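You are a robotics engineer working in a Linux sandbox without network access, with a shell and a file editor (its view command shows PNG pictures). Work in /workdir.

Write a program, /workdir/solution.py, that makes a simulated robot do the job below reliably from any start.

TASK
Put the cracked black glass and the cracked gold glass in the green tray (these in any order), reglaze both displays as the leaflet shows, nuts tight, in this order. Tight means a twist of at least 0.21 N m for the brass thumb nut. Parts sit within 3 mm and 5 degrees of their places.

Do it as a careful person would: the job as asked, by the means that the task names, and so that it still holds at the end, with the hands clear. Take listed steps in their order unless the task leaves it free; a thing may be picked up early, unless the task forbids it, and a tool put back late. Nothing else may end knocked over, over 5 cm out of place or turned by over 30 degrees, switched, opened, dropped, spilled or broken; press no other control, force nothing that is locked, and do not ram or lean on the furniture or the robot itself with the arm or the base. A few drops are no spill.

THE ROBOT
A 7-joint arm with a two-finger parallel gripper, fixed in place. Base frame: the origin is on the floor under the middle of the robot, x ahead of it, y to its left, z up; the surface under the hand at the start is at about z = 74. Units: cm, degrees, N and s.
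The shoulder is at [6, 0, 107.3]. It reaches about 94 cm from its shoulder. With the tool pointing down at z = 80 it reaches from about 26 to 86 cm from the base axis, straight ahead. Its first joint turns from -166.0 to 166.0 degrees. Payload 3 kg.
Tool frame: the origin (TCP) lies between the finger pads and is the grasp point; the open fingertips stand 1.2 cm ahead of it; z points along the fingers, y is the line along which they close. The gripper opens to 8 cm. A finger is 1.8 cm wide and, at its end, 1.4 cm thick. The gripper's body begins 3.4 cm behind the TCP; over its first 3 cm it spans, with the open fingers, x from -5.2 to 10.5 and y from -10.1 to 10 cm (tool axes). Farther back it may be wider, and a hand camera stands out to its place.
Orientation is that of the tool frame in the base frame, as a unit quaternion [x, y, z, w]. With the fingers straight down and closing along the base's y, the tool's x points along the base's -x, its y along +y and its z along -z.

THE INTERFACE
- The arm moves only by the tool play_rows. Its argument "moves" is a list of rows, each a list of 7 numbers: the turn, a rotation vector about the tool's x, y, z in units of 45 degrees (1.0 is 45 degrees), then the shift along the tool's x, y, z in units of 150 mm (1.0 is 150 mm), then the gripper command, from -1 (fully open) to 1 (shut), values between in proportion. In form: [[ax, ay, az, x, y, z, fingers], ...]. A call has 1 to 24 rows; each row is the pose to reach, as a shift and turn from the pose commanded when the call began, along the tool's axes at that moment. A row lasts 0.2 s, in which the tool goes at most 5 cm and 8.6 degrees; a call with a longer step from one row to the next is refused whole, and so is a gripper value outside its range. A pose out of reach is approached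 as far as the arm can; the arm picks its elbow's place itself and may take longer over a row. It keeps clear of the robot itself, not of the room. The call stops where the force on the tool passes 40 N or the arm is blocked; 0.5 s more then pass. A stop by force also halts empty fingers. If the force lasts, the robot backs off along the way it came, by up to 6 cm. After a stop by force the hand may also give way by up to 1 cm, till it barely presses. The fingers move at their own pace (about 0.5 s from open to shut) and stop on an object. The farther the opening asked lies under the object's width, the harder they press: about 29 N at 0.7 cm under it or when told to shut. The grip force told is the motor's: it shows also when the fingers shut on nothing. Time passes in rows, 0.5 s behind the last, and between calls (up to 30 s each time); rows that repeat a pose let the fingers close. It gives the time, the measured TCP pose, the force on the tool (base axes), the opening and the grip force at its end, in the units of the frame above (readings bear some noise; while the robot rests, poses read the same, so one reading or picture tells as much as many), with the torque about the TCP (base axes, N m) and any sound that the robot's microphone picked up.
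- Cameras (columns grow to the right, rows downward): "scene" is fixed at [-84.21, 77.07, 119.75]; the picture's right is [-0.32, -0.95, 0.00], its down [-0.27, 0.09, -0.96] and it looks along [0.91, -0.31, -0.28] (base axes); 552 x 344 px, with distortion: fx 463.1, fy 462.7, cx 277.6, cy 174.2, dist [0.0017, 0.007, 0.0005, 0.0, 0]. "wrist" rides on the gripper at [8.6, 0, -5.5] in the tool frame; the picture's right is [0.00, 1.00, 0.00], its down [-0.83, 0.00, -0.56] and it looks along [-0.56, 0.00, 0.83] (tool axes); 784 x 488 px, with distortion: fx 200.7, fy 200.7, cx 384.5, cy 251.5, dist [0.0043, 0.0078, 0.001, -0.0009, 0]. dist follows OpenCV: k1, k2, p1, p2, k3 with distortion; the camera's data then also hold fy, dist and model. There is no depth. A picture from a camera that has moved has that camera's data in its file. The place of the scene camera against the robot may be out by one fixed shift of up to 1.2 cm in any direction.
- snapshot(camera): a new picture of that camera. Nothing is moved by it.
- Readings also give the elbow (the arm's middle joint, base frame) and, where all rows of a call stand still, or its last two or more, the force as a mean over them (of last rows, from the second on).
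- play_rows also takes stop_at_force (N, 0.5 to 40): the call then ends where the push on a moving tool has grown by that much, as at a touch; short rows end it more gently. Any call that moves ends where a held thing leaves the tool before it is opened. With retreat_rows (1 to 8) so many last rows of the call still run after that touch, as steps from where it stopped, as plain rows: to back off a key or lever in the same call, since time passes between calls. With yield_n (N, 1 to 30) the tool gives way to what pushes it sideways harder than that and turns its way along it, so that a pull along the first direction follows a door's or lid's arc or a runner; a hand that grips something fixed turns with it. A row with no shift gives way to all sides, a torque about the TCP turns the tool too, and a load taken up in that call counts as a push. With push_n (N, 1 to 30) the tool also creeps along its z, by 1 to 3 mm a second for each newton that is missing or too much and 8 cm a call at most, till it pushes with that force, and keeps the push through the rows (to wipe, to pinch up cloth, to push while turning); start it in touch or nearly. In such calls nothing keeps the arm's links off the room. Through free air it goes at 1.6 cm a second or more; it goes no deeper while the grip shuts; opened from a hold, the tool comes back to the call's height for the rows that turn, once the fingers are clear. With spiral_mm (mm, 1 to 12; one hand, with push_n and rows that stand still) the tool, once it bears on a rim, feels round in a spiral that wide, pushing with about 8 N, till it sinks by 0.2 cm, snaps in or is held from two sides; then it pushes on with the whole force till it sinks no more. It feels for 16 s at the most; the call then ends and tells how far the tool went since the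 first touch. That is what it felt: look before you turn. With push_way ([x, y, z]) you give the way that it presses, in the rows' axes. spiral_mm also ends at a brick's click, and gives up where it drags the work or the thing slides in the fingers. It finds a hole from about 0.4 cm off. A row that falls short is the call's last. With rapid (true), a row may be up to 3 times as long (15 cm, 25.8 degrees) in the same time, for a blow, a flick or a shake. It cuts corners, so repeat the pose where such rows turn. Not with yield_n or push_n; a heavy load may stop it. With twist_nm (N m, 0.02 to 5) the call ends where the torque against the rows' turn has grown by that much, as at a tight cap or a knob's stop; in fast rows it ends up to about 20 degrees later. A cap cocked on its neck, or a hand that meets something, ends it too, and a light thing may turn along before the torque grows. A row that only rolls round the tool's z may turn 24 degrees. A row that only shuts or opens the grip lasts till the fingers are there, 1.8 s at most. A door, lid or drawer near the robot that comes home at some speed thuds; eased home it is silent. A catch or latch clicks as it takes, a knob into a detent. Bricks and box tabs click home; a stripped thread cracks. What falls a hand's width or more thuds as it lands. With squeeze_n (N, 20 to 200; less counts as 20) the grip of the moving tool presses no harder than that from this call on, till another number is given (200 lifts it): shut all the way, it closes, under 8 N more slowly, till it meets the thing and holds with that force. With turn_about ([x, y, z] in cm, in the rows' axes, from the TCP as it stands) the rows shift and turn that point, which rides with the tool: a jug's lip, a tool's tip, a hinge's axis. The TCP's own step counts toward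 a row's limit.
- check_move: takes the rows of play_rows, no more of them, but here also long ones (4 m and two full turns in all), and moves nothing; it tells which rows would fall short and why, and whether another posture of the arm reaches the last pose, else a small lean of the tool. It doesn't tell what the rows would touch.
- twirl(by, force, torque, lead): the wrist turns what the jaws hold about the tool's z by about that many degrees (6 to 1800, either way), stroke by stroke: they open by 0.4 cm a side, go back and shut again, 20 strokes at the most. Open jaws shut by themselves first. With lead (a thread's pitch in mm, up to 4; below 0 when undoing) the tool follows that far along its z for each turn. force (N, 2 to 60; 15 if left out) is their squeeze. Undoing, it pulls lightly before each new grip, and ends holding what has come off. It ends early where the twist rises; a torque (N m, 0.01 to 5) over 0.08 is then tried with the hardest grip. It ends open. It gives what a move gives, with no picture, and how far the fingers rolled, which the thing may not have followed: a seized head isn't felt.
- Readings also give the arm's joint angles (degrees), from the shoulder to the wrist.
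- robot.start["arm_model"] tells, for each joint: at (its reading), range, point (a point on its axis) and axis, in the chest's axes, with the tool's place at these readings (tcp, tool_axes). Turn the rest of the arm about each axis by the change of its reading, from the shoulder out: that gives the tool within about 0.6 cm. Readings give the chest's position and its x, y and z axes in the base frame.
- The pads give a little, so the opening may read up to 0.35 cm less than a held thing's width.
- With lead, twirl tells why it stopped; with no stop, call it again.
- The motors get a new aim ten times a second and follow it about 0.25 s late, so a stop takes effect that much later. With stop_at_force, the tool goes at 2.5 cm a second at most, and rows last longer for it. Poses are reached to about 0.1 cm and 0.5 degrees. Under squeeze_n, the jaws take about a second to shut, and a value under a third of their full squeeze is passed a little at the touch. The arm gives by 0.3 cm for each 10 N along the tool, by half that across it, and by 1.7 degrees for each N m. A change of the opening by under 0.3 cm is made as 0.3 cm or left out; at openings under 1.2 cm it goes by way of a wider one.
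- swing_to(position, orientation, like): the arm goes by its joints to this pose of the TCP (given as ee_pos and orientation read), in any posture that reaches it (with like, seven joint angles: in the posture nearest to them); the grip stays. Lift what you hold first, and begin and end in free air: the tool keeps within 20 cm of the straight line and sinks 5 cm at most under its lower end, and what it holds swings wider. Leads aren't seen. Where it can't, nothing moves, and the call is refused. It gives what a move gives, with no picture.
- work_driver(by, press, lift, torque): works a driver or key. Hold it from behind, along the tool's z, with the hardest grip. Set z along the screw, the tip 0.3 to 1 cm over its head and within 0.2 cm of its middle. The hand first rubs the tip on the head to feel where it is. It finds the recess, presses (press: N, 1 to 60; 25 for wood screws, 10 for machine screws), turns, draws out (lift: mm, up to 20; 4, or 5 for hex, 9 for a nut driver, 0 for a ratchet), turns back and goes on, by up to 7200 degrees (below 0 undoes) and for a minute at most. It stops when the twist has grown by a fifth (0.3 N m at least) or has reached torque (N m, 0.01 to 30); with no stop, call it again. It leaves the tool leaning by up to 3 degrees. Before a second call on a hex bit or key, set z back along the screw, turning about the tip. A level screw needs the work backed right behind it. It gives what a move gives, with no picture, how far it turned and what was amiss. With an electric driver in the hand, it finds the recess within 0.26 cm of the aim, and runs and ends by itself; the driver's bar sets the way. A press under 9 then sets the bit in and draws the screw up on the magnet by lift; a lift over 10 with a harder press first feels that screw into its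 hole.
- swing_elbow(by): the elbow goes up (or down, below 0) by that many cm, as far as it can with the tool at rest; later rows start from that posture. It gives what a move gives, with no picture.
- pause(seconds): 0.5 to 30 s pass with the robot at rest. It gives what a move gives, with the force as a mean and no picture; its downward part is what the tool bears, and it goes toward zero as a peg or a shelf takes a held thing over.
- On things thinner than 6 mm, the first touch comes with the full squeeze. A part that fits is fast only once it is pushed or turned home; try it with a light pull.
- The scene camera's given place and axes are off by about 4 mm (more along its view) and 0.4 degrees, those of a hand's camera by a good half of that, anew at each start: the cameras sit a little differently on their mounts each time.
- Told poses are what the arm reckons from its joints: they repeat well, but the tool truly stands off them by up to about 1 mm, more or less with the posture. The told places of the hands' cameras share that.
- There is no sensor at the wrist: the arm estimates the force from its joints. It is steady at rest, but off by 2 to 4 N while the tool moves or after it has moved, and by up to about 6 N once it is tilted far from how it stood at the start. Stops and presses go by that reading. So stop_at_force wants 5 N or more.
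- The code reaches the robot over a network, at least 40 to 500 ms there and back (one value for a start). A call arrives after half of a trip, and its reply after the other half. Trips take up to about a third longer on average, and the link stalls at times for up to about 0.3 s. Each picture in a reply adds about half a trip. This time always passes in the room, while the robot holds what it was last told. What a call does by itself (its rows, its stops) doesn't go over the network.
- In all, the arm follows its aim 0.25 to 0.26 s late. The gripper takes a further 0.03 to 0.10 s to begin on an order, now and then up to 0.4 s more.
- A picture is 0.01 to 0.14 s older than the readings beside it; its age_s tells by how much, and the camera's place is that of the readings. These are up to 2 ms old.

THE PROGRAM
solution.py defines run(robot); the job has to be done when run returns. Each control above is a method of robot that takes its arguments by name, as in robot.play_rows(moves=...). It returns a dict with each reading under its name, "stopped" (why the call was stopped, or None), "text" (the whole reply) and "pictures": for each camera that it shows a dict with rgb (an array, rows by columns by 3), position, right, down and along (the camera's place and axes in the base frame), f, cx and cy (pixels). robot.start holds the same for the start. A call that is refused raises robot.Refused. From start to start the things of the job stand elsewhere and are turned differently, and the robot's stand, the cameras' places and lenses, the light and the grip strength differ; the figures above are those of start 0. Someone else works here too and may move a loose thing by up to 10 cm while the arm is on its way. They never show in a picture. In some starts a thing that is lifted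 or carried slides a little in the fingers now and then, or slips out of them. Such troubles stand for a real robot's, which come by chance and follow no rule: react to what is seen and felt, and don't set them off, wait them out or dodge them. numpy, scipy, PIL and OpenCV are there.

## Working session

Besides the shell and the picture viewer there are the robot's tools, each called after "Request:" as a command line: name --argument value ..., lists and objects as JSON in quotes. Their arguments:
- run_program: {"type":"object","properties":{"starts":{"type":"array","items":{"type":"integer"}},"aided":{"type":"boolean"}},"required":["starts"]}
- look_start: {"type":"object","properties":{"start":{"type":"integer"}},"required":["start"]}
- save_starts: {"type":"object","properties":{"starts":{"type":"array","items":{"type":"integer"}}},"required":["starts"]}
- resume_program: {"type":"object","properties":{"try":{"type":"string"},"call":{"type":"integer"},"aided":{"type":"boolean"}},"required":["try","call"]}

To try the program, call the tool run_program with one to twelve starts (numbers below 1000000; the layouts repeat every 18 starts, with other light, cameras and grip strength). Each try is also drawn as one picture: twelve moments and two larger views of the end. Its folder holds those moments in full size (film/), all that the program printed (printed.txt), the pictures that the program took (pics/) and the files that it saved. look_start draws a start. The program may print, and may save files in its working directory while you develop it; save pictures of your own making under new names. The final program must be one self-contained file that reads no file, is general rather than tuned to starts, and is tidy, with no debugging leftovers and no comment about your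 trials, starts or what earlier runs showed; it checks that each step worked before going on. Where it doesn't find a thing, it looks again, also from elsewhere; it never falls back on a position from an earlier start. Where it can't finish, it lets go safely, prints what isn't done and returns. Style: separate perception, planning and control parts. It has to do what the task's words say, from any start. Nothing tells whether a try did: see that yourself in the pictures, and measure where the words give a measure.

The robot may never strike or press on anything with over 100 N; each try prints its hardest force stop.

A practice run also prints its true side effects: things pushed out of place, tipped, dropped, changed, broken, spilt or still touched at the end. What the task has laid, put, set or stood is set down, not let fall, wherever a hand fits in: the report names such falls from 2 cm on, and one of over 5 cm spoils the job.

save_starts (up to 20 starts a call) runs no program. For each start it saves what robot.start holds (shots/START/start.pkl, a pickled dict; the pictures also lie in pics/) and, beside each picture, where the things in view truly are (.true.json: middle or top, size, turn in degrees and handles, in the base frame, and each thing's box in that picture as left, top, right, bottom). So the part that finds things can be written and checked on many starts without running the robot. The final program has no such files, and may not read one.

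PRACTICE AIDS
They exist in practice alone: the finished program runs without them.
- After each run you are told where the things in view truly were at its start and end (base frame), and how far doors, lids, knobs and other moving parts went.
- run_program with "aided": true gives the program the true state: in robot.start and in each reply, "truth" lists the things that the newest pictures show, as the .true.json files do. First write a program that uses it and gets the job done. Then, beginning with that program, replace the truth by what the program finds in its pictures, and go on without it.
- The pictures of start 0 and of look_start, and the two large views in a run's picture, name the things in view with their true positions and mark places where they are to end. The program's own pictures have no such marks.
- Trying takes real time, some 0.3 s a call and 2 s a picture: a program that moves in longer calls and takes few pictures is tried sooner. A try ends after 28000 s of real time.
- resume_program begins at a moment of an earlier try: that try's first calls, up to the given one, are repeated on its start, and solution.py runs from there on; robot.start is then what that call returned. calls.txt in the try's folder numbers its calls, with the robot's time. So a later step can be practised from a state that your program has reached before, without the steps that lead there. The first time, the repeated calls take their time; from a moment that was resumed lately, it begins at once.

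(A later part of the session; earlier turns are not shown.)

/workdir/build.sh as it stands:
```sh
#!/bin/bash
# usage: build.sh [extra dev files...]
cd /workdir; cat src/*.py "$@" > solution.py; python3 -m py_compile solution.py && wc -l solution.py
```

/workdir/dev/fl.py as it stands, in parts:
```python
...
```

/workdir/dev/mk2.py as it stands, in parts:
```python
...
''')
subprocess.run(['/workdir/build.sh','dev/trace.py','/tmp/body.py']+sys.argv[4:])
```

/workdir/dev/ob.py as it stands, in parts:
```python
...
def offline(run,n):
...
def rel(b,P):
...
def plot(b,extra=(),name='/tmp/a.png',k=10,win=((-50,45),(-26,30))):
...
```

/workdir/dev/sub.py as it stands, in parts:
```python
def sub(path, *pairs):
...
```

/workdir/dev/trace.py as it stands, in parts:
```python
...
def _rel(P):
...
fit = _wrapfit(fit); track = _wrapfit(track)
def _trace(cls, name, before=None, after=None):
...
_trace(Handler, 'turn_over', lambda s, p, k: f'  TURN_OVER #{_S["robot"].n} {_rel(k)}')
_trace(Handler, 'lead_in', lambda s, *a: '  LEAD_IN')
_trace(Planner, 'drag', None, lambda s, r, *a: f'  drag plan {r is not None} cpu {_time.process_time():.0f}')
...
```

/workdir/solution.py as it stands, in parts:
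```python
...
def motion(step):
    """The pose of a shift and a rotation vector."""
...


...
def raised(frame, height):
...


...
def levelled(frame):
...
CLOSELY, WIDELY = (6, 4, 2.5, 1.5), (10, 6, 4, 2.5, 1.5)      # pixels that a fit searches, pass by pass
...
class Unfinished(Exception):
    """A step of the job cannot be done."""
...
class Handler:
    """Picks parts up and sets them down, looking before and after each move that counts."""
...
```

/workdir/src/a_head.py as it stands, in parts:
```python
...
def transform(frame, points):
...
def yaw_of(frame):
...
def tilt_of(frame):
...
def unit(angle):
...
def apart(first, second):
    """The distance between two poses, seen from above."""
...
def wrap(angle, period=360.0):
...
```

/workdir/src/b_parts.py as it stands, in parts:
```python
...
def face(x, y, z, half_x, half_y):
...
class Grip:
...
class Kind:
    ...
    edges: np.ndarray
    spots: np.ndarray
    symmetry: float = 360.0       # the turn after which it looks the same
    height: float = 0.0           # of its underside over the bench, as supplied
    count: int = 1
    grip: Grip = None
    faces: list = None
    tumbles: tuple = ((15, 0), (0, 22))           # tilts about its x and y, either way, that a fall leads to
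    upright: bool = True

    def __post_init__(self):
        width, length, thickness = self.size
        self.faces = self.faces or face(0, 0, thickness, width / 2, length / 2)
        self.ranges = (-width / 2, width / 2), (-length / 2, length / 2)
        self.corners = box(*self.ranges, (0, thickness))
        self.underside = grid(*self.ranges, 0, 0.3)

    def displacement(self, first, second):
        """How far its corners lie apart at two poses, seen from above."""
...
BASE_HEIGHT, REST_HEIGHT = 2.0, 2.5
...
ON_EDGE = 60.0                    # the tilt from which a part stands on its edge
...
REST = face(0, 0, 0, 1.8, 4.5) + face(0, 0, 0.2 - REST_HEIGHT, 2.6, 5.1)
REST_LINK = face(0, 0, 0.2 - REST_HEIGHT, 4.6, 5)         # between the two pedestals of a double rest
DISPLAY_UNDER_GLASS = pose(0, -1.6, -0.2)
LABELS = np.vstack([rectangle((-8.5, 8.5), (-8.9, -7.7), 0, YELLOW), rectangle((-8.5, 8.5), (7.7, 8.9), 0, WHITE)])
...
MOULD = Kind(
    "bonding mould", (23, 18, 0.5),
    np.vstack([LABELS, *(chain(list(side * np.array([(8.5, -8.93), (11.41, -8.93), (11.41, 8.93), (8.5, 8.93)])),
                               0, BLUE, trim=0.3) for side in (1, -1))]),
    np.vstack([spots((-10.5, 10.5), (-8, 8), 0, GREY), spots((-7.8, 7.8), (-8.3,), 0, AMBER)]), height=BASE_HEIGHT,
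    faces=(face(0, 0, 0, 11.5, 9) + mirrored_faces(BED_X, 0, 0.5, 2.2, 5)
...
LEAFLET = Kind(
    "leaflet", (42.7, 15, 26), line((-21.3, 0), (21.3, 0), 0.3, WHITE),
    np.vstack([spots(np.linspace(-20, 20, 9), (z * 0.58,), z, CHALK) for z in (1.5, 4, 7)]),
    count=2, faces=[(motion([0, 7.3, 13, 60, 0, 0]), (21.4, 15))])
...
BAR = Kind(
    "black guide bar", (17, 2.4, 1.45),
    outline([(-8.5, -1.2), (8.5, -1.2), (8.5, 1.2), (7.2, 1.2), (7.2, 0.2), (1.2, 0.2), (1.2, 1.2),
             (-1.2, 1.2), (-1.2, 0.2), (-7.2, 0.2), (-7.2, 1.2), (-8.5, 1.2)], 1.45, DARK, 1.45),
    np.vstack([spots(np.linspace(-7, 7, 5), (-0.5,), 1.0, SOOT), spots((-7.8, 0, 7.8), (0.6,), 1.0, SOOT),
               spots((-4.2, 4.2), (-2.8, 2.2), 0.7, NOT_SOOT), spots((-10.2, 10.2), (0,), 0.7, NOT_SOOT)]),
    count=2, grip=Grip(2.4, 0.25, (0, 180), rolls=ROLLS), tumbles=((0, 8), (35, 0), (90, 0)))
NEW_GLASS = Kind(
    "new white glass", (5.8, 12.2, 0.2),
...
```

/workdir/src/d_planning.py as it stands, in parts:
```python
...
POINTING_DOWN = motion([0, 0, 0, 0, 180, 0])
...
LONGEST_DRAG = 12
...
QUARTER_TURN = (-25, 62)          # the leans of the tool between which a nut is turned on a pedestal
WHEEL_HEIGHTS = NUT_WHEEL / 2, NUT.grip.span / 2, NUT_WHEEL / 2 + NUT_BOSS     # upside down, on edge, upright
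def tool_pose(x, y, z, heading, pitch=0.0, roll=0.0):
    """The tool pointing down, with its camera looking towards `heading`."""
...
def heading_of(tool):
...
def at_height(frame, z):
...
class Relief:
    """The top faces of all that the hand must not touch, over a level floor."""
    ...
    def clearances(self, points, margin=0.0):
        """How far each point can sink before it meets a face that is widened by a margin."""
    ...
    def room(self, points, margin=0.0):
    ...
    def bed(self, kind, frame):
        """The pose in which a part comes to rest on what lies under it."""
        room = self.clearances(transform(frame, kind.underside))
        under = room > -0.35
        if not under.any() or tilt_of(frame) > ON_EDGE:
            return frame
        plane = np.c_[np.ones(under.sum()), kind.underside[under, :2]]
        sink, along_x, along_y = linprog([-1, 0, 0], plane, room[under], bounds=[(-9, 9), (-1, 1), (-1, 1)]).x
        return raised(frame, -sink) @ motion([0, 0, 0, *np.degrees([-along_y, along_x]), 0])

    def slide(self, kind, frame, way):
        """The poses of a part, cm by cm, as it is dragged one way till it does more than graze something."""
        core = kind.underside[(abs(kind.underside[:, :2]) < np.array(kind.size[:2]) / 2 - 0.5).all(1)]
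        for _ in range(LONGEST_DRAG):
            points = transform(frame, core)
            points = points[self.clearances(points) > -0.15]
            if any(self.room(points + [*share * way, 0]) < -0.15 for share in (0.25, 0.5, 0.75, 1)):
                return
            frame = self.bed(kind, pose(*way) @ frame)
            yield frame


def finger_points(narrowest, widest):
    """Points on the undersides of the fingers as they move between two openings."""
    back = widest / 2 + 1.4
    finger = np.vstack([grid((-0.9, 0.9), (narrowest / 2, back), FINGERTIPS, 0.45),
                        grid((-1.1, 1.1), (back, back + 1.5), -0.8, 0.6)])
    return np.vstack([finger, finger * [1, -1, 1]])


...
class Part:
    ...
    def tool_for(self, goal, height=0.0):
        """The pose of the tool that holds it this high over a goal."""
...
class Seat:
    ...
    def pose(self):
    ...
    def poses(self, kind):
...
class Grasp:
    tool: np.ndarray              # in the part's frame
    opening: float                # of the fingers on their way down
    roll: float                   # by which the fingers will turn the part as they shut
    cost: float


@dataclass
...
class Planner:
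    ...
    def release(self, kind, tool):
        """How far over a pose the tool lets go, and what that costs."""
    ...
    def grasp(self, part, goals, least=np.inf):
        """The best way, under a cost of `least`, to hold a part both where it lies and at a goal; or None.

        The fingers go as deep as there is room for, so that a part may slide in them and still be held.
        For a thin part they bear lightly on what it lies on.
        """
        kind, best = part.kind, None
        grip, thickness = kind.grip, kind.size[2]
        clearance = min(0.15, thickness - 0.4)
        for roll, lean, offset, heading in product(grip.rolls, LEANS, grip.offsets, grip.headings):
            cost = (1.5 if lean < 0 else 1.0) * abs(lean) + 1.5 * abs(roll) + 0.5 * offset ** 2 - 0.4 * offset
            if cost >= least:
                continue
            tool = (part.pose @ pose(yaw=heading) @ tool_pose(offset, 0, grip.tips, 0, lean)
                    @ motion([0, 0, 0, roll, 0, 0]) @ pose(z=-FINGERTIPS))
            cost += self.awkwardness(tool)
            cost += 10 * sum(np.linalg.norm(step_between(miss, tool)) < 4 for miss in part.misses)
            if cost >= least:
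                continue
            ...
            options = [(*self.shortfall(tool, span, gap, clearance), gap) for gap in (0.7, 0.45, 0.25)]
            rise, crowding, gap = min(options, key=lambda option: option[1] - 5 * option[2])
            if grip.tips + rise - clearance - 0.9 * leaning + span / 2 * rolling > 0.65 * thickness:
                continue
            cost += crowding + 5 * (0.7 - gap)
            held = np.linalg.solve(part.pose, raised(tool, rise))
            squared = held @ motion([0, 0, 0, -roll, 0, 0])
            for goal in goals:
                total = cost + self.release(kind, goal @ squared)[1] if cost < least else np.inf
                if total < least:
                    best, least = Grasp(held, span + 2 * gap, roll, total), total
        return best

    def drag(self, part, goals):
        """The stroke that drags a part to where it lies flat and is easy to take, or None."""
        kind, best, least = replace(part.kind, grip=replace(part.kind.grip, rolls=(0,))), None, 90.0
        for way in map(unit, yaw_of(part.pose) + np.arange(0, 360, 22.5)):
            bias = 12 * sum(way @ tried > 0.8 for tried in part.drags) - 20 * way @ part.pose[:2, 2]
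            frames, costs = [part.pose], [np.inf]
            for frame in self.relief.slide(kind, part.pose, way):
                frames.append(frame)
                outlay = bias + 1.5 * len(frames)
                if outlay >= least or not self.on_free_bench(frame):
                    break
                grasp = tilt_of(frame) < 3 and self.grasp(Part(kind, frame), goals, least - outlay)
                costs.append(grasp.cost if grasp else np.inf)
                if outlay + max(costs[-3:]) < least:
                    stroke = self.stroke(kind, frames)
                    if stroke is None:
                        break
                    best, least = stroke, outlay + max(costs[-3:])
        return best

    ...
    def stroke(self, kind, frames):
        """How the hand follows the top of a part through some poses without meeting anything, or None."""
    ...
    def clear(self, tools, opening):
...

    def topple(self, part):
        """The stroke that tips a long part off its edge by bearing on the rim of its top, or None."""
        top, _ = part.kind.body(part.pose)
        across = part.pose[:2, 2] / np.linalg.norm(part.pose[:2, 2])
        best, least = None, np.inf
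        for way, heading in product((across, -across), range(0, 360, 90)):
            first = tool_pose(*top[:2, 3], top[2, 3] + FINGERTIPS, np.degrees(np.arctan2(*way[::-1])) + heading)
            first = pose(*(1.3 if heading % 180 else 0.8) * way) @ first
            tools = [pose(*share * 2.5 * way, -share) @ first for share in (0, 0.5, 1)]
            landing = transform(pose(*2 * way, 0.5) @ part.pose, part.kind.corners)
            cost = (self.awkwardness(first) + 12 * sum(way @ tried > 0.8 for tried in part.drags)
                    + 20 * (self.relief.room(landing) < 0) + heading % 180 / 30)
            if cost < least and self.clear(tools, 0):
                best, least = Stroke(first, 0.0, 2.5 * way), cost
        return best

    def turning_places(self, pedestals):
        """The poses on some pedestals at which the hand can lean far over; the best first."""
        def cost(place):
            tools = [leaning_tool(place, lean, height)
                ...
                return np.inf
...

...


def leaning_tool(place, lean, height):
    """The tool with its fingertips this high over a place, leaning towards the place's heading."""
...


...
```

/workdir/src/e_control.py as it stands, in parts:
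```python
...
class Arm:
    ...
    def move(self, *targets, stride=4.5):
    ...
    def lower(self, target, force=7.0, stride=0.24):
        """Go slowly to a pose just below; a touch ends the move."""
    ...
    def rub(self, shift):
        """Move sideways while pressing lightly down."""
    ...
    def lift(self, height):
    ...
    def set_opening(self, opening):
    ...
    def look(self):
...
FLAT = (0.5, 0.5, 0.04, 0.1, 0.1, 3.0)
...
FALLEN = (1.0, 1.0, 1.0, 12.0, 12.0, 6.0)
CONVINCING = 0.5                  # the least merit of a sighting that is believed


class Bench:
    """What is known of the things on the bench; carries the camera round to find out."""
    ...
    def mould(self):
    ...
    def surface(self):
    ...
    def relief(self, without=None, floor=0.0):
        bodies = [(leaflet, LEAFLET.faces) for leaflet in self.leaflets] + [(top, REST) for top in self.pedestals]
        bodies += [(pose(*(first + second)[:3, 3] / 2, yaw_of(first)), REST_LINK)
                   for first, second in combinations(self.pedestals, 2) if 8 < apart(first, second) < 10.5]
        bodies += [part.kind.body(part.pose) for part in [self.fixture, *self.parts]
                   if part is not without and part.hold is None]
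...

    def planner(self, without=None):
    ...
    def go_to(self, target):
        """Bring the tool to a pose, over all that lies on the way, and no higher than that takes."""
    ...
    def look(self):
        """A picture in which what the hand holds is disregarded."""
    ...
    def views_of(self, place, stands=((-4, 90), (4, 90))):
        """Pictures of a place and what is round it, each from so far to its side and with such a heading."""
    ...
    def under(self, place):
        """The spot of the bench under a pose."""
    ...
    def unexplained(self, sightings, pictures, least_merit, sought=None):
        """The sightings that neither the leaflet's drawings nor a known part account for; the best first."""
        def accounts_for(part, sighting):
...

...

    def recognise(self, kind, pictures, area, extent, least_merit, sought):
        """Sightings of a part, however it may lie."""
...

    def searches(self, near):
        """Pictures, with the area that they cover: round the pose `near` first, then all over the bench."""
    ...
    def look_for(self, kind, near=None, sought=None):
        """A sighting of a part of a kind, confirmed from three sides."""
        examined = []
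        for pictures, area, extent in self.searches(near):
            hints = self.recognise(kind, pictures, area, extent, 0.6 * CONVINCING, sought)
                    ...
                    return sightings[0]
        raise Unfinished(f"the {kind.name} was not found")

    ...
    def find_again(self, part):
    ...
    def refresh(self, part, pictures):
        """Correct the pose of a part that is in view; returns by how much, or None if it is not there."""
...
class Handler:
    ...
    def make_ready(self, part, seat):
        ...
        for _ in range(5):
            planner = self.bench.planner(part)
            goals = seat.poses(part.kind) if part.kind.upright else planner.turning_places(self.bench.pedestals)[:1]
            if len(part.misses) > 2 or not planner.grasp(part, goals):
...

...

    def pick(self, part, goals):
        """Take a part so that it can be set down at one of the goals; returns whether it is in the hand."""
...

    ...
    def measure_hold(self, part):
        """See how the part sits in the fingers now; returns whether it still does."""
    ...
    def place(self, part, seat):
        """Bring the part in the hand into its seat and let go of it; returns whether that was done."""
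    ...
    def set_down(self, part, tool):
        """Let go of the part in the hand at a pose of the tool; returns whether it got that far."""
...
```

Request:
resume_program --try "031_start301" --call 243 --aided true

```text
start 301: the program ran to its end; ended at 811 s after 190 calls; force stops 0; side effects: none; picture: runs/040_start301/film.png
truly, at the start (base frame, cm): cracked black glass middle [43.1, 34.0, 76.8], turned -87.0 degrees; scrap top [59.9, 27.3, 74.4], turned 88.0 degrees; cracked gold glass middle [43.7, 24.8, 76.8], turned -87.0 degrees; bare display middle [41.5, 33.9, 76.6], turned -87.0 degrees; new white glass middle [46.6, -17.6, 76.6], turned -86.0 degrees; orange press pad middle [38.4, 43.3, 76.7], turned -89.0 degrees; black guide bar middle [65.1, 3.2, 74.7], turned -101.0 degrees; bare display middle [42.1, 24.7, 76.6], turned -87.0 degrees; new white glass middle [47.2, -26.8, 76.6], turned -86.0 degrees; orange press pad middle [56.7, 47.1, 76.7], turned -98.0 degrees; black guide bar middle [33.7, 3.6, 74.7], turned 95.0 degrees; clear press plate middle [68.7, -24.9, 75.7], turned -179.0 degrees; brass thumb nut middle [44.4, -34.9, 74.7], turned 15.0 degrees; brass thumb nut middle [33.9, -20.5, 74.7], turned 90.0 degrees; press pad rest middle [38.4, 43.3, 75.2], turned -89.0 degrees; display rest middle [41.8, 29.3, 75.2], turned -87.0 degrees
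truly, at the end (base frame, cm): cracked black glass middle [59.9, 25.8, 74.7], turned -92.0 degrees; scrap top [59.9, 27.3, 74.4], turned 88.0 degrees; cracked gold glass middle [59.9, 28.9, 74.5], turned -93.0 degrees; bare display middle [51.5, 10.3, 76.7], turned -90.0 degrees; new white glass middle [46.6, -17.6, 76.6], turned -86.0 degrees; orange press pad middle [38.4, 43.3, 76.7], turned -89.0 degrees; black guide bar middle [67.6, 10.3, 74.7], turned -101.0 degrees; bare display middle [51.5, 1.9, 76.7], turned -90.0 degrees; new white glass middle [47.2, -26.8, 76.6], turned -86.0 degrees; orange press pad middle [56.7, 47.1, 76.7], turned -98.0 degrees; black guide bar middle [45.1, 6.1, 76.7], turned 90.0 degrees; clear press plate middle [68.7, -24.9, 75.7], turned -179.0 degrees; brass thumb nut middle [44.4, -34.9, 74.7], turned 15.0 degrees; brass thumb nut middle [33.9, -20.5, 74.7], turned 90.0 degrees; bonding mould middle [51.5, 6.1, 76.8], turned -90.0 degrees; new glass rest middle [46.9, -22.2, 75.2], turned -86.0 degrees
Stopped: the black guide bar could not be brought into its place. Not done: set the guide bars on their dowels; lay the new glasses; lay the press pads; set the press plate over the studs; put the nuts on the studs; tighten the nuts.
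```

```bash
cd /workdir; cut -c1-160 runs/040_start301/trace.txt | head -40; python3 dev/mk2.py 029_start124 4 1
```

```text
start
  LOOK_FOR black guide bar #1
   found (-4.22 16.11 -2.06 y168.9 t-0.0,0.0) m0.97 up=True TRUTH (-4.22 16.09 -1.33 y-11.0) tilt 0
  locate bonding mould
  #20 locate       (-0.05 -0.02 -0.01 y-0.0 t0.0,0.1) m0.92 moved 0.05/0.1 err[-0.01  0.02]
   same
  drag plan False cpu 11
black guide bar at (-4.22 16.11 -2.06 y168.9 t-0.0,0.0) t=410.0 #20
  grasp NONE
  put_back holding=False
  LOOK_FOR black guide bar #20
   found (-4.22 16.13 -2.07 y168.8 t-1.5,0.2) m0.97 up=True TRUTH (-4.22 16.09 -1.33 y-11.0) tilt 0
  locate bonding mould
  #34 locate       (-0.03 -0.03 -0.03 y0.0 t0.1,0.1) m0.92 moved 0.05/0.1 err[-0.02 -0.  ]
   same
  drag plan False cpu 23
  grasp NONE
  put_back holding=False
  LOOK_FOR black guide bar #34
   found (-4.21 16.14 -2.07 y169.0 t-1.4,0.0) m0.97 up=True TRUTH (-4.22 16.09 -1.33 y-11.0) tilt 0
  locate bonding mould
  #48 locate       (-0.01 -0.01 -0.03 y0.0 t0.1,-0.0) m0.92 moved 0.04/0.1 err[ 0.   -0.01]
   same
  drag plan False cpu 34
  grasp NONE
  put_back holding=False
  LOOK_FOR black guide bar #48
   found (-4.24 16.15 -2.11 y169.0 t-0.6,0.0) m0.95 up=True TRUTH (-4.22 16.09 -1.33 y-11.0) tilt 0
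  locate bonding mould
  #62 locate       (-0.04 -0.03 -0.03 y0.0 t0.0,0.1) m0.91 moved 0.06/0.1 err[-0.02  0.01]
   same
  drag plan False cpu 45
  grasp NONE
  put_back holding=False
  LOOK_FOR black guide bar #62
   found (-4.22 16.12 -2.04 y168.8 t-2.1,0.3) m0.97 up=True TRUTH (-4.22 16.09 -1.33 y-11.0) tilt 0
  locate bonding mould
  #76 locate       (-0.03 -0.00 -0.03 y-0.0 t0.1,0.1) m0.91 moved 0.04/0.1 err[0. 0.]
   same
  drag plan False cpu 56
1828 solution.py
['tray', 'glass', 'glass', 'pad', 'pad', 'glass', 'display', 'bar', 'bar', 'nut', 'nut', 'plate', 'glass', 'display'] 6 2
```

Request:
resume_program --try "029_start124" --call 142 --aided true

```text
start 124: the program ran to its end; ended at 3579 s after 1162 calls; force stops 1, the hardest at 40 N; side effects: none; picture: runs/041_start124/film.png
truly, at the start (base frame, cm): cracked black glass middle [9.5, 57.2, 76.8], turned -50.0 degrees; scrap top [25.1, 69.7, 74.4], turned -43.0 degrees; cracked gold glass middle [15.4, 50.1, 76.8], turned -50.0 degrees; bare display middle [8.3, 56.2, 76.6], turned -50.0 degrees; new white glass middle [40.8, 21.0, 76.6], turned -31.0 degrees; orange press pad middle [-0.4, 61.9, 76.7], turned -36.0 degrees; black guide bar middle [49.5, 56.4, 74.7], turned 109.0 degrees; bare display middle [14.2, 49.1, 76.6], turned -50.0 degrees; new white glass middle [48.7, 16.3, 76.6], turned -31.0 degrees; orange press pad middle [9.3, 75.3, 76.7], turned -71.0 degrees; black guide bar middle [28.9, 32.3, 74.7], turned 140.0 degrees; clear press plate middle [61.4, 31.6, 75.7], turned -45.0 degrees; brass thumb nut middle [57.0, 13.2, 74.7], turned -40.0 degrees; brass thumb nut middle [52.6, 9.0, 74.7], turned 116.0 degrees; new glass rest middle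 [44.7, 18.6, 75.2], turned -31.0 degrees; bonding mould middle [35.6, 44.3, 76.8], turned -45.0 degrees
truly, at the end (base frame, cm): cracked black glass middle [24.2, 70.8, 74.7], turned -43.0 degrees; scrap top [25.1, 69.7, 74.4], turned -43.0 degrees; cracked gold glass middle [26.4, 68.8, 74.5], turned -43.0 degrees; bare display middle [32.6, 47.3, 76.7], turned -45.0 degrees; new white glass middle [40.8, 21.0, 76.6], turned -31.0 degrees; orange press pad middle [-0.4, 61.9, 76.7], turned -36.0 degrees; black guide bar middle [49.5, 56.4, 74.7], turned 109.0 degrees; bare display middle [38.6, 41.3, 76.7], turned -45.0 degrees; new white glass middle [48.7, 16.3, 76.6], turned -31.0 degrees; orange press pad middle [9.3, 75.3, 76.7], turned -71.0 degrees; black guide bar middle [24.8, 37.7, 75.2], turned 147.0 degrees; clear press plate middle [61.4, 31.6, 75.7], turned -45.0 degrees; brass thumb nut middle [57.0, 13.2, 74.7], turned -40.0 degrees; brass thumb nut middle [52.6, 9.0, 74.7], turned 116.0 degrees; bonding mould middle [35.6, 44.3, 76.8], turned -45.0 degrees; display rest middle [11.2, 52.6, 75.2], turned -50.0 degrees
Stopped: the black guide bar could not be brought into its place. Not done: set the guide bars on their dowels; lay the new glasses; lay the press pads; set the press plate over the studs; put the nuts on the studs; tighten the nuts.
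```

```bash
cd /workdir; cut -c1-160 runs/041_start124/trace.txt | head -40
```

```text
start
  LOOK_FOR black guide bar #1
   found (3.65 -12.20 -0.84 y14.9 t89.1,0.3) m0.87 up=True TRUTH (3.91 -12.80 -0.82 y-165.2 ) tilt 90
  locate bonding mould
  #15 locate       (-0.00 -0.01 -0.03 y0.1 t0.0,-0.0) m0.83 moved 0.04/0.1 err[-0.06 -0.08]
   same
  SHOVE #15 (4.04 -13.67 1.60 y105.0 t0.0,-0.0) by [ 0.65 -2.41]
  LOOK_FOR black guide bar #21
   found (-1.18 -18.06 -0.83 y8.5 t89.7,0.4) m0.86 up=True TRUTH (-1.06 -18.72 -0.82 y-171.2 ) tilt 90
  SHOVE #31 (-1.19 -17.98 1.61 y98.8 t0.0,-0.0) by [-0.38  2.47]
  #34 STOP lower<_lower<shove: in row 22: the force on the tool changed by as much as was ask F=[1.1, -0.9, -1.2] w=0.0
  LOOK_FOR black guide bar #36
   found (-1.71 -15.73 -0.89 y10.2 t89.5,0.2) m0.85 up=True TRUTH (-1.55 -16.39 -0.82 y-170.2 ) tilt 90
  SHOVE #46 (-1.72 -15.66 1.54 y100.3 t0.0,-0.0) by [-0.45  2.46]
  #49 STOP lower<_lower<shove: in row 23: the force on the tool changed by as much as was ask F=[1.3, 0.5, 0.4] w=0.0
  LOOK_FOR black guide bar #51
   found (-2.17 -13.39 -0.81 y11.5 t89.6,-0.2) m0.87 up=True TRUTH (-1.96 -13.98 -0.82 y-169.2 ) tilt 90
  SHOVE #61 (-1.87 -14.88 1.61 y101.4 t0.0,-0.0) by [ 0.49 -2.45]
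  #64 STOP lower<_lower<shove: in row 24: the force on the tool changed by as much as was ask F=[0.4, -0.9, 1.7] w=0.0
  LOOK_FOR black guide bar #66
   found (-1.91 -13.85 -0.87 y10.9 t89.7,0.6) m0.87 up=True TRUTH (-1.75 -14.48 -0.82 y-169.2 ) tilt 90
  SHOVE #76 (-1.92 -13.78 1.59 y101.3 t-0.0,-0.0) by [-0.49  2.45]
  #79 STOP lower<_lower<shove: in row 23: the force on the tool changed by as much as was ask F=[1.6, -0.4, -0.5] w=0.0
  LOOK_FOR black guide bar #81
   found (-2.28 -11.47 -0.87 y11.4 t89.4,0.4) m0.85 up=True TRUTH (-2.17 -12.07 -0.82 y-168.2 ) tilt 90
black guide bar at (-2.28 -11.47 -0.87 y11.4 t89.4,0.4) t=482.6 #91
  grasp NONE
  put_back holding=False
  LOOK_FOR black guide bar #91
   found (-2.28 -11.49 -0.89 y11.8 t89.4,-0.5) m0.86 up=True TRUTH (-2.17 -12.07 -0.82 y-168.2 ) tilt 90
  locate bonding mould
  #105 locate       (-0.02 -0.02 -0.04 y-0.1 t-0.1,0.0) m0.89 moved 0.04/0.1 err[-0.07 -0.07]
   same
  SHOVE #105 (-1.98 -12.99 1.58 y101.5 t-0.0,-0.0) by [ 0.5  -2.45]
  #108 STOP lower<_lower<shove: in row 24: the force on the tool changed by as much as was ask F=[1.3, -0.1, -0.7] w=0.0
  LOOK_FOR black guide bar #110
   found (-1.83 -13.78 -0.91 y11.1 t89.5,-0.1) m0.87 up=True TRUTH (-1.68 -14.41 -0.82 y-169.2 ) tilt 90
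  SHOVE #120 (-1.85 -13.71 1.51 y101.0 t-0.0,-0.0) by [-0.48  2.45]
  #123 STOP lower<_lower<shove: in row 22: the force on the tool changed by as much as was ask F=[0.1, 0.5, 1.3] w=0.0
  LOOK_FOR black guide bar #125
```

```bash
cd /workdir; cat > /tmp/t.py <<'E'
exec(open('/workdir/dev/ob.py').read())
b,part,seat=offline('031_start301',5)
part.pose=b.mould@pose(-4.22,16.11,-2.06,168.9)
P=b.planner(part); print(rel(b,P.relief.bed(part.kind,part.pose)),[rel(b,l) for l in b.leaflets])
for a in np.arange(0,360,22.5):
    way=unit(yaw_of(part.pose)+a); F=list(P.relief.slide(part.kind,part.pose,way))
    G=[tilt_of(f)<3 and P.grasp(Part(part.kind,f),seat.poses(part.kind),90) for f in F]
    print(round(wrap(a+168.9)),len(F),[round(g.cost) if g else ('-' if g is None else 't') for g in G],bool(F) and P.stroke(part.kind,[part.pose]+F[:3]) is not None)
plot(b,[(transform(part.pose,part.kind.underside),(255,255,255))])
E
python3 /tmp/t.py
```

```text
(-4.22 16.11 -2.00 y168.9 t0.0,-0.0) ['(-8.02 20.80 -2.00 y-3.1 t0.0,0.0)', '(-85.00 25.79 -2.00 y0.1 t-0.0,-0.0)']
169 12 ['-', '-', '-', '-', '-', '-', '-', '-', '-', '-', '-', '-'] True
-169 3 ['-', '-', '-'] True
-146 1 ['-'] True
-124 1 ['-'] True
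-101 5 ['-', 21, 14, 17, '-'] True
-79 5 ['-', 21, 14, 17, '-'] True
-56 5 ['-', 31, 21, 15, '-'] True
-34 8 ['-', '-', 38, 21, 21, 15, 18, '-'] True
-11 12 ['-', '-', '-', '-', '-', '-', '-', '-', '-', '-', '-', 30] True
11 12 ['-', '-', '-', '-', '-', '-', '-', 't', 't', 't', 't', 't'] True
34 4 ['-', '-', '-', '-'] True
56 3 ['-', '-', 't'] False
79 2 ['-', 't'] True
101 2 ['-', '-'] True
124 3 ['-', '-', 't'] True
146 5 ['-', '-', '-', 't', 't'] True
```

View /tmp/a.png

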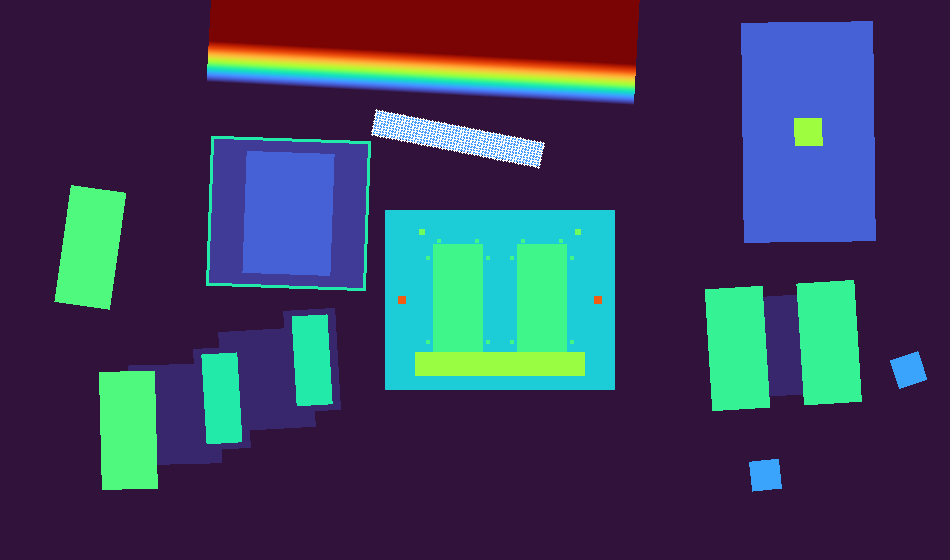

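```bash
cd /workdir; cat > /tmp/ed.py <<'E'
exec(open('/workdir/dev/sub.py').read())
sub('src/d_planning.py',
('''replace(part.kind, grip=replace(part.kind.grip, rolls=(0,))), None, 90.0''','''part.kind, None, 90.0'''),
('''                if outlay + max(costs[-3:]) < least:
''','''                total = outlay + min(max(costs[-margin:]) + 12 * (3 - margin) for margin in (1, 2, 3))
                if total < least:
'''),
('''stroke, outlay + max(costs[-3:])''','''stroke, total'''),
('''            first = pose(*(1.3 if heading % 180 else 0.8) * way) @ first
''','''            first = pose(*(part.kind.size[2] / 2 - 0.3 + (1.4 if heading % 180 else 0.9)) * way) @ first
'''))
sub('src/e_control.py',
('''        bodies += [(pose(*(first + second)[:3, 3] / 2, yaw_of(first)), REST_LINK)
                   for first, second in combinations(self.pedestals, 2) if 8 < apart(first, second) < 10.5]
''','''        bodies += [(first @ pose(side * REST_PITCH / 2), REST_LINK)
                   for first, second in combinations(self.pedestals, 2) for side in (1, -1)
                   if apart(first @ pose(side * REST_PITCH), second) < 1.2]
'''))
sub('src/b_parts.py',
('''REST_LINK = face(0, 0, 0.2 - REST_HEIGHT, 4.6, 5)         # between the two pedestals of a double rest
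''','''REST_PITCH = 9.2                  # of the two pedestals of a double rest
REST_LINK = face(0, 0, 0.2 - REST_HEIGHT, REST_PITCH / 2, 5)
'''))
E
python3 /tmp/ed.py; python3 dev/mk2.py 031_start301 5 1
```

```text
1831 solution.py
['tray', 'glass', 'glass', 'pad', 'pad', 'glass', 'display', 'bar', 'bar', 'nut', 'nut', 'plate', 'glass', 'display'] 6 2
```

Request:
resume_program --try "031_start301" --call 243 --aided true

```text
start 301: the program ran to its end; ended at 489 s after 57 calls; force stops 0; side effects: none; picture: runs/042_start301/film.png
truly, at the start (base frame, cm): cracked black glass middle [43.1, 34.0, 76.8], turned -87.0 degrees; scrap top [59.9, 27.3, 74.4], turned 88.0 degrees; cracked gold glass middle [43.7, 24.8, 76.8], turned -87.0 degrees; bare display middle [41.5, 33.9, 76.6], turned -87.0 degrees; new white glass middle [46.6, -17.6, 76.6], turned -86.0 degrees; orange press pad middle [38.4, 43.3, 76.7], turned -89.0 degrees; black guide bar middle [65.1, 3.2, 74.7], turned -101.0 degrees; bare display middle [42.1, 24.7, 76.6], turned -87.0 degrees; new white glass middle [47.2, -26.8, 76.6], turned -86.0 degrees; orange press pad middle [56.7, 47.1, 76.7], turned -98.0 degrees; black guide bar middle [33.7, 3.6, 74.7], turned 95.0 degrees; clear press plate middle [68.7, -24.9, 75.7], turned -179.0 degrees; brass thumb nut middle [44.4, -34.9, 74.7], turned 15.0 degrees; brass thumb nut middle [33.9, -20.5, 74.7], turned 90.0 degrees; press pad rest middle [38.4, 43.3, 75.2], turned -89.0 degrees; display rest middle [41.8, 29.3, 75.2], turned -87.0 degrees
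truly, at the end (base frame, cm): cracked black glass middle [58.1, 26.7, 74.7], turned -100.0 degrees; scrap top [58.3, 28.1, 74.4], turned 80.0 degrees; cracked gold glass middle [58.6, 29.7, 74.5], turned -101.0 degrees; bare display middle [51.5, 10.3, 76.7], turned -90.0 degrees; new white glass middle [46.6, -17.6, 76.6], turned -86.0 degrees; orange press pad middle [38.4, 43.3, 76.7], turned -89.0 degrees; black guide bar middle [57.9, 6.1, 76.7], turned -90.0 degrees; bare display middle [51.5, 1.9, 76.7], turned -90.0 degrees; new white glass middle [47.2, -26.8, 76.6], turned -86.0 degrees; orange press pad middle [56.7, 47.1, 76.7], turned -98.0 degrees; black guide bar middle [45.1, 6.1, 76.7], turned 90.0 degrees; clear press plate middle [68.7, -24.9, 75.7], turned -179.0 degrees; brass thumb nut middle [44.4, -34.9, 74.7], turned 15.0 degrees; brass thumb nut middle [33.9, -20.5, 74.7], turned 90.0 degrees; bonding mould middle [51.5, 6.1, 76.8], turned -90.0 degrees; leaflet middle [81.8, 12.9, 87.3], turned -93.0 degrees
Stopped: enough. Not done: lay the new glasses; lay the press pads; set the press plate over the studs; put the nuts on the studs; tighten the nuts.
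```

```bash
cd /workdir; cut -c1-160 runs/042_start301/trace.txt | head -30; python3 dev/mk2.py 029_start124 4 1; cat > /tmp/x.py <<'E'
_sh = Handler.shove; _n = [0]
def shove(s, *a):
    _n[0] += 1
    if _n[0] > 4: raise Unfinished('many')
    return _sh(s, *a)
Handler.shove = shove
E
cat /tmp/x.py >> solution.py
```

```text
start
  LOOK_FOR black guide bar #1
   found (-4.23 16.14 -2.08 y168.9 t-1.4,0.1) m0.96 up=True TRUTH (-4.22 16.09 -1.33 y-11.0) tilt 0
  locate bonding mould
  #20 locate       (-0.02 0.00 -0.00 y0.0 t0.0,0.1) m0.94 moved 0.02/0.1 err[ 0.01 -0.01]
   same
  drag plan True cpu 14
  SHOVE #20 (-4.23 16.11 0.57 y105.0 t0.0,-0.0) by [-0.76 -3.89]
  #23 STOP lower<_lower<shove: in row 22: the force on the tool changed by as much as was ask F=[-0.1, -1.6, 0.9] w=0.45
  LOOK_FOR black guide bar #25
   found (-4.96 12.27 -2.05 y167.5 t0.0,-0.0) m0.82 up=True TRUTH (-4.92 12.29 -1.33 y-12.0) tilt 0
black guide bar at (-4.96 12.27 -2.05 y167.5 t0.0,-0.0) t=450.0 #35
  #39 refresh      (-4.97 12.28 -2.03 y167.7 t-0.0,0.0) m0.74 moved 0.03/0.2 err[-0.01  0.05]
  grasp h0 [ 0.   -0.    0.25] lean 0 open 3.3
  #42 refresh      (-4.99 12.27 -2.00 y167.6 t-0.0,0.1) m0.72 moved 0.02/0.1 err[-0.02  0.07]
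  #46 measure_hold (-0.01 6.37 3.18 y179.9 t-0.6,-0.0) m0.69 moved 0.01/0.7 err[-0.02 -0.01] hold[ 0.03 -0.    1.43]
  #49 measure_hold (-0.02 6.38 1.46 y180.0 t0.2,-0.4) m0.68 moved 0.00/0.3 err[-0.02 -0.01] hold[ 0.03 -0.01  1.43]
  #52 measure_hold (0.03 6.42 0.61 y-180.0 t0.0,0.2) m0.57 moved 0.00/0.1 err[ 0.03 -0.05] hold[ 0.03 -0.    1.43]
  #55 check        (0.00 6.43 -0.04 y-179.9 t0.3,0.1) m0.72 moved 0.05/0.4 err[ 0.03 -0.03]
  put_back holding=False
real 120s cpu 24s pictures 20
1831 solution.py
['tray', 'glass', 'glass', 'pad', 'pad', 'glass', 'display', 'bar', 'bar', 'nut', 'nut', 'plate', 'glass', 'display'] 6 2
```

Request:
resume_program --try "029_start124" --call 142 --aided true

```text
start 124: the program ran to its end; ended at 477 s after 92 calls; force stops 0; side effects: none; picture: runs/043_start124/film.png
truly, at the start (base frame, cm): cracked black glass middle [9.5, 57.2, 76.8], turned -50.0 degrees; scrap top [25.1, 69.7, 74.4], turned -43.0 degrees; cracked gold glass middle [15.4, 50.1, 76.8], turned -50.0 degrees; bare display middle [8.3, 56.2, 76.6], turned -50.0 degrees; new white glass middle [40.8, 21.0, 76.6], turned -31.0 degrees; orange press pad middle [-0.4, 61.9, 76.7], turned -36.0 degrees; black guide bar middle [49.5, 56.4, 74.7], turned 109.0 degrees; bare display middle [14.2, 49.1, 76.6], turned -50.0 degrees; new white glass middle [48.7, 16.3, 76.6], turned -31.0 degrees; orange press pad middle [9.3, 75.3, 76.7], turned -71.0 degrees; black guide bar middle [28.9, 32.3, 74.7], turned 140.0 degrees; clear press plate middle [61.4, 31.6, 75.7], turned -45.0 degrees; brass thumb nut middle [57.0, 13.2, 74.7], turned -40.0 degrees; brass thumb nut middle [52.6, 9.0, 74.7], turned 116.0 degrees; new glass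 rest middle [44.7, 18.6, 75.2], turned -31.0 degrees; bonding mould middle [35.6, 44.3, 76.8], turned -45.0 degrees
truly, at the end (base frame, cm): cracked black glass middle [24.2, 70.8, 74.7], turned -43.0 degrees; scrap top [25.1, 69.7, 74.4], turned -43.0 degrees; cracked gold glass middle [26.4, 68.8, 74.5], turned -43.0 degrees; bare display middle [32.6, 47.3, 76.7], turned -45.0 degrees; new white glass middle [40.8, 21.0, 76.6], turned -31.0 degrees; orange press pad middle [-0.4, 61.9, 76.7], turned -36.0 degrees; black guide bar middle [49.5, 56.4, 74.7], turned 109.0 degrees; bare display middle [38.6, 41.3, 76.7], turned -45.0 degrees; new white glass middle [48.7, 16.3, 76.6], turned -31.0 degrees; orange press pad middle [9.3, 75.3, 76.7], turned -71.0 degrees; black guide bar middle [20.5, 29.7, 75.2], turned 150.0 degrees; clear press plate middle [61.4, 31.6, 75.7], turned -45.0 degrees; brass thumb nut middle [57.0, 13.2, 74.7], turned -40.0 degrees; brass thumb nut middle [52.6, 9.0, 74.7], turned 116.0 degrees; bonding mould middle [35.6, 44.3, 76.8], turned -45.0 degrees; display rest middle [11.2, 52.6, 75.2], turned -50.0 degrees
Stopped: many. Not done: set the guide bars on their dowels; lay the new glasses; lay the press pads; set the press plate over the studs; put the nuts on the studs; tighten the nuts.
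```

```bash
cd /workdir; cut -c1-160 runs/043_start124/trace.txt | head -30
```

```text
start
  LOOK_FOR black guide bar #1
   found (3.67 -12.21 -0.80 y15.0 t89.2,0.2) m0.88 up=True TRUTH (3.91 -12.80 -0.82 y-165.2 ) tilt 90
  locate bonding mould
  #15 locate       (-0.01 0.01 -0.03 y-0.0 t-0.0,-0.1) m0.86 moved 0.03/0.1 err[-0.06 -0.05]
   same
  SHOVE #15 (4.20 -14.19 1.64 y105.1 t-0.0,-0.0) by [ 0.65 -2.41]
  LOOK_FOR black guide bar #21
   found (1.45 -8.06 -0.90 y0.1 t105.4,-1.2) m0.58 up=True TRUTH (-0.78 -19.57 -0.82 y-167.2 ) tilt 90
  SHOVE #31 (1.43 -10.09 1.55 y89.4 t0.0,-0.0) by [-0.02 -2.5 ]
  LOOK_FOR black guide bar #37
   found (-0.96 -18.91 -0.90 y13.2 t89.5,0.0) m0.77 up=True TRUTH (-0.78 -19.57 -0.82 y-167.2 ) tilt 90
  SHOVE #59 (-1.09 -18.32 1.52 y103.2 t0.0,-0.0) by [-0.57  2.43]
  #62 STOP lower<_lower<shove: in row 22: the force on the tool changed by as much as was ask F=[0.9, 1.4, 1.2] w=0.0
  LOOK_FOR black guide bar #64
   found (-0.84 -19.76 -0.83 y14.2 t89.6,-0.6) m0.75 up=True TRUTH (-0.71 -20.35 -0.82 y-166.2 ) tilt 90
  SHOVE #74 (-0.99 -19.18 1.64 y103.8 t0.0,-0.0) by [-0.6   2.43]
  #77 STOP lower<_lower<shove: in row 22: the force on the tool changed by as much as was ask F=[-0.7, -1.0, -0.7] w=0.0
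  LOOK_FOR black guide bar #79
   found (-0.69 -20.29 -0.80 y14.8 t90.3,0.8) m0.75 up=True TRUTH (-0.43 -20.92 -0.82 y-165.2 ) tilt 90
  put_back holding=False
real 213s cpu 61s pictures 34
```

```bash
cd /workdir; cat > /tmp/ed.py <<'E'
exec(open('/workdir/dev/sub.py').read())
sub('src/b_parts.py',
('''    upright: bool = True
''','''    upright: bool = True
    tipping: float = 0.0          # the turn about its x that topples it
'''),
('''NEW_GLASS = Kind(''','''TEETH_UP = replace(BAR, size=(17, 1.45, 2.4), faces=None, grip=Grip(2.4, 1.7, (90, -90)), tipping=55)
TEETH_DOWN = replace(TEETH_UP, grip=Grip(1.45, 1.5, (0, 180)), tipping=35)
NEW_GLASS = Kind('''))
sub('src/d_planning.py',
('''        if not under.any() or tilt_of(frame) > ON_EDGE:''','''        if not under.any():'''),
(('''        """The poses of a part, cm by cm''','''def finger_points('''),
'''        """The poses of a part, cm by cm, as it is dragged till it is stopped; and whether it grazes anything."""
        core = (abs(kind.underside[:, :2]) < np.array(kind.size[:2]) / 2 - 0.5).all(1)
        for _ in range(LONGEST_DRAG):
            points = transform(frame, kind.underside)
            free = self.clearances(points) > -0.15
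            if any(self.room(points[free & core] + [*share * way, 0]) < -0.15 for share in (0.25, 0.5, 0.75, 1)):
                return
            frame = self.bed(kind, pose(*way) @ frame)
            yield frame, self.room(transform(frame, kind.underside), 0.25) < -0.35


'''),
('''    roll: float                   # by which the fingers will turn the part as they shut
    cost: float
''','''    roll: float                   # by which the fingers will turn the part as they shut
    release: np.ndarray           # the pose of the tool as it lets go
    cost: float
'''),
('''        clearance = min(0.15, thickness - 0.4)
''','''        clearance = min(0.15, thickness - 0.4)
        goals = tipped(kind, part.pose) if kind.tipping else goals
'''),
('''                total = cost + self.release(kind, goal @ squared)[1] if cost < least else np.inf
                if total < least:
                    best, least = Grasp(held, span + 2 * gap, roll, total), total
''','''                height, extra = self.release(kind, goal @ squared) if cost < least else (0, np.inf)
                if cost + extra < least:
                    least = cost + extra
                    best = Grasp(held, span + 2 * gap, roll, raised(goal @ squared, height), least)
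'''),
('''            bias = 12 * sum(way @ tried > 0.8 for tried in part.drags) - 20 * way @ part.pose[:2, 2]
''','''            outlay = 12 * sum(way @ tried > 0.8 for tried in part.drags) - 20 * way @ part.pose[:2, 2]
'''),
('''            for frame in self.relief.slide(kind, part.pose, way):
                frames.append(frame)
                outlay = bias + 1.5 * len(frames)
''','''            for frame, grazes in self.relief.slide(kind, part.pose, way):
                frames.append(frame)
                outlay += 1.5 + 5 * grazes
'''),
(('''    def topple(self, part):''','''    def turning_places'''),''),
('''def leaning_tool(''','''def stand_in(part):
    """The part itself, or for a bar that stands on edge a level part of the shape that it then has."""
    if part.kind is not BAR or tilt_of(part.pose) < ON_EDGE:
        return part
    x, y, z = transform(part.pose, (0, 0, BAR.size[2] / 2))
    frame = pose(x, y, z - BAR.size[1] / 2, np.degrees(np.arctan2(part.pose[1, 0], part.pose[0, 0])))
    return replace(part, kind=TEETH_UP if part.pose[2, 1] > 0 else TEETH_DOWN, pose=frame)


def tipped(kind, frame):
    """The poses of a standing part that is tipped over either of its long edges."""
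    edges = {side: pose(0, side * kind.size[1] / 2) for side in (1, -1)}
    return [frame @ edge @ motion([0, 0, 0, -side * kind.tipping, 0, 0]) @ np.linalg.inv(edge)
            for side, edge in edges.items()]


def leaning_tool('''))
sub('src/e_control.py',
(('''        """The sightings that neither''','''    def recognise('''),
'''        """The sightings that lie in free space and that no known part accounts for; the best first."""
        def buried(sighting):
            bodies = [(leaflet, LEAFLET.faces) for leaflet in self.leaflets]
            bodies += [(self.mould, MOULD.faces[:1])] if sighting.kind.grip else []
            return Relief(bodies, self.surface[2, 3]).room(transform(sighting.pose, sighting.kind.corners), -0.7) < -1

        def accounts_for(part, sighting):
            return (sighting.kind.grip and apart(sighting.pose, part.pose) < 0.6 * min(sighting.kind.size[:2])
                    and fit(part.kind, part.pose, pictures, FLAT, WIDELY).merit > sighting.merit - 0.1)

        known = [part for part in self.parts if part.kind.grip and part is not sought and part.hold is None]
        return [s for s in sorted(sightings, key=lambda s: -s.merit)
                if s.merit > least_merit and not buried(s) and not any(accounts_for(part, s) for part in known)]

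'''),
(('''        examined = []
''','''        raise Unfinished(f"the {kind.name} was not found")'''),
'''        examined, sightings = [], []
        for pictures, area, extent in self.searches(near):
            hints = self.recognise(kind, pictures, area, extent, 0.6 * CONVINCING, sought)
            for hint in islice((h for h in hints if all(apart(h.pose, place) > 2 for place in examined)), 3):
                examined.append(hint.pose)
                close = self.views_of(hint.pose, ((0, 150), (0, 90), (0, 30)))
                sightings += self.recognise(kind, close, self.under(hint.pose), (4, 4), CONVINCING, sought)
                if any(sighting.merit > CERTAIN for sighting in sightings):
                    return max(sightings, key=lambda s: s.merit)
        if sightings:
            return max(sightings, key=lambda s: s.merit)
'''),
('''CONVINCING = 0.5                  # the least merit of a sighting that is believed
''','''CONVINCING, CERTAIN = 0.5, 0.65   # merits of a sighting that is believed, and of one that ends a search
'''),
(('''            planner = self.bench.planner(part)
            goals =''','''    def pick('''),
'''            planner, stray = self.bench.planner(part), stand_in(part)
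            goals = seat.poses(part.kind) if part.kind.upright else planner.turning_places(self.bench.pedestals)[:1]
            grasp = planner.grasp(stray, goals)
            if grasp is None or len(part.misses) > 2:
                stroke = planner.drag(stray, goals)
                if stroke is None:
                    return
                self.shove(part, stroke)
            elif stray.kind.tipping:
                self.tip([(stray.pose @ grasp.tool, grasp.release)], stray.kind.grip.span)
            elif part.kind.upright:
                return
            elif self.pick(part, goals):
                self.turn_over(part, goals[0])
            self.bench.find_again(part)

    def shove(self, part, stroke):
        arm = self.arm
        arm.asked_opening = stroke.opening
        if not self.bench.go_to(raised(stroke.tool, 2.5)):
            arm.lower(raised(stroke.tool, -0.5), force=5, stride=0.12)
            arm.rub(stroke.shift)
            part.pose = pose(*stroke.shift) @ part.pose
        arm.lift(4)
        part.drags.append(stroke.shift / np.linalg.norm(stroke.shift))
        part.misses.clear()

    def tip(self, turns, span):
        """Turn a part where it lies, each time from a pose of the tool at which it is gripped to one of letting go."""
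        arm = self.arm
        arm.asked_opening = span + 1.0
        self.bench.go_to(raised(turns[0][0], 2.5))
        for start, end in turns:
            if not (arm.move(raised(start, 0.3), stride=1.0) or arm.lower(start)):
                arm.set_opening(span - 0.8)
                if abs(arm.opening - span) < 0.45 and not arm.move(raised(start, 0.8), raised(end, 0.8)):
                    arm.lower(end, stride=0.12)
            arm.set_opening(span + 1.0)
        arm.move(raised(arm.tool, 4), tool_pose(*raised(arm.tool, 7)[:3, 3], heading_of(arm.tool)))

    def turn_over(self, nut, place):
        """Set the nut in the hand on a pedestal and turn it upright there, in two quarter turns."""
        if not (self.measure_hold(nut) and self.set_down(nut, nut.tool_for(place))):
            return
        if self.bench.refresh(nut, [self.arm.look()]) is not None and not nut.kind.upright:
            place, (back, forth) = at_height(levelled(nut.pose), place[2, 3]), QUARTER_TURN
            self.tip([(leaning_tool(place, back, before), leaning_tool(place, forth, after))
                      for before, after in zip(WHEEL_HEIGHTS, WHEEL_HEIGHTS[1:])], nut.kind.grip.span)

'''))
sub('dev/trace.py',("_trace(Handler, 'lead_in'","_trace(Handler, 'tip', lambda s, t, *a: f'  TIP #{_S[\"robot\"].n} {_rel(t[0][0] @ POINTING_DOWN)} {_rel(t[0][1] @ POINTING_DOWN)}')\n_trace(Handler, 'lead_in'"))
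E
python3 /tmp/ed.py; python3 dev/mk2.py 029_start124 4 1; cat >> solution.py <<'E'
_fa = Bench.find_again; _n = [0]
def fa(s, *a):
    _n[0] += 1
    if _n[0] > 6: raise Unfinished('many')
    return _fa(s, *a)
Bench.find_again = fa
E
```

```text
1847 solution.py
['tray', 'glass', 'glass', 'pad', 'pad', 'glass', 'display', 'bar', 'bar', 'nut', 'nut', 'plate', 'glass', 'display'] 6 2
```

Request:
resume_program --try "029_start124" --call 142 --aided true

```text
start 124: the program ran to its end; ended at 1410 s after 410 calls; force stops 0; side effects: gp bar1 is still touched; picture: runs/044_start124/film.png
truly, at the start (base frame, cm): cracked black glass middle [9.5, 57.2, 76.8], turned -50.0 degrees; scrap top [25.1, 69.7, 74.4], turned -43.0 degrees; cracked gold glass middle [15.4, 50.1, 76.8], turned -50.0 degrees; bare display middle [8.3, 56.2, 76.6], turned -50.0 degrees; new white glass middle [40.8, 21.0, 76.6], turned -31.0 degrees; orange press pad middle [-0.4, 61.9, 76.7], turned -36.0 degrees; black guide bar middle [49.5, 56.4, 74.7], turned 109.0 degrees; bare display middle [14.2, 49.1, 76.6], turned -50.0 degrees; new white glass middle [48.7, 16.3, 76.6], turned -31.0 degrees; orange press pad middle [9.3, 75.3, 76.7], turned -71.0 degrees; black guide bar middle [28.9, 32.3, 74.7], turned 140.0 degrees; clear press plate middle [61.4, 31.6, 75.7], turned -45.0 degrees; brass thumb nut middle [57.0, 13.2, 74.7], turned -40.0 degrees; brass thumb nut middle [52.6, 9.0, 74.7], turned 116.0 degrees; new glass rest middle [44.7, 18.6, 75.2], turned -31.0 degrees; bonding mould middle [35.6, 44.3, 76.8], turned -45.0 degrees
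truly, at the end (base frame, cm): cracked black glass middle [24.2, 70.8, 74.7], turned -43.0 degrees; scrap top [25.1, 69.7, 74.4], turned -43.0 degrees; cracked gold glass middle [26.4, 68.8, 74.5], turned -43.0 degrees; bare display middle [32.6, 47.3, 76.7], turned -45.0 degrees; new white glass middle [40.8, 21.0, 76.6], turned -31.0 degrees; orange press pad middle [-0.4, 61.9, 76.7], turned -36.0 degrees; black guide bar middle [49.5, 56.4, 74.7], turned 109.0 degrees; bare display middle [38.6, 41.3, 76.7], turned -45.0 degrees; new white glass middle [48.7, 16.3, 76.6], turned -31.0 degrees; orange press pad middle [9.3, 75.3, 76.7], turned -71.0 degrees; black guide bar middle [9.1, 15.1, 11.3], turned 32.0 degrees; clear press plate middle [61.4, 31.6, 75.7], turned -45.0 degrees; brass thumb nut middle [57.0, 13.2, 74.7], turned -40.0 degrees; brass thumb nut middle [52.6, 9.0, 74.7], turned 116.0 degrees; display rest middle [11.2, 52.6, 75.2], turned -50.0 degrees; press pad rest middle [-0.4, 61.9, 75.2], turned -36.0 degrees
truly, parts that move: brown carton right bottom flap turns from 90 (shut) to 0 (open) degrees: -0 at the start, -0 to -0 on the way, -0 at the end; brown carton right wall turns from 90 (shut) to 0 (open) degrees: 2 at the start, 2 to 2 on the way, 2 at the end
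Stopped: many. Not done: set the guide bars on their dowels; lay the new glasses; lay the press pads; set the press plate over the studs; put the nuts on the studs; tighten the nuts.
```

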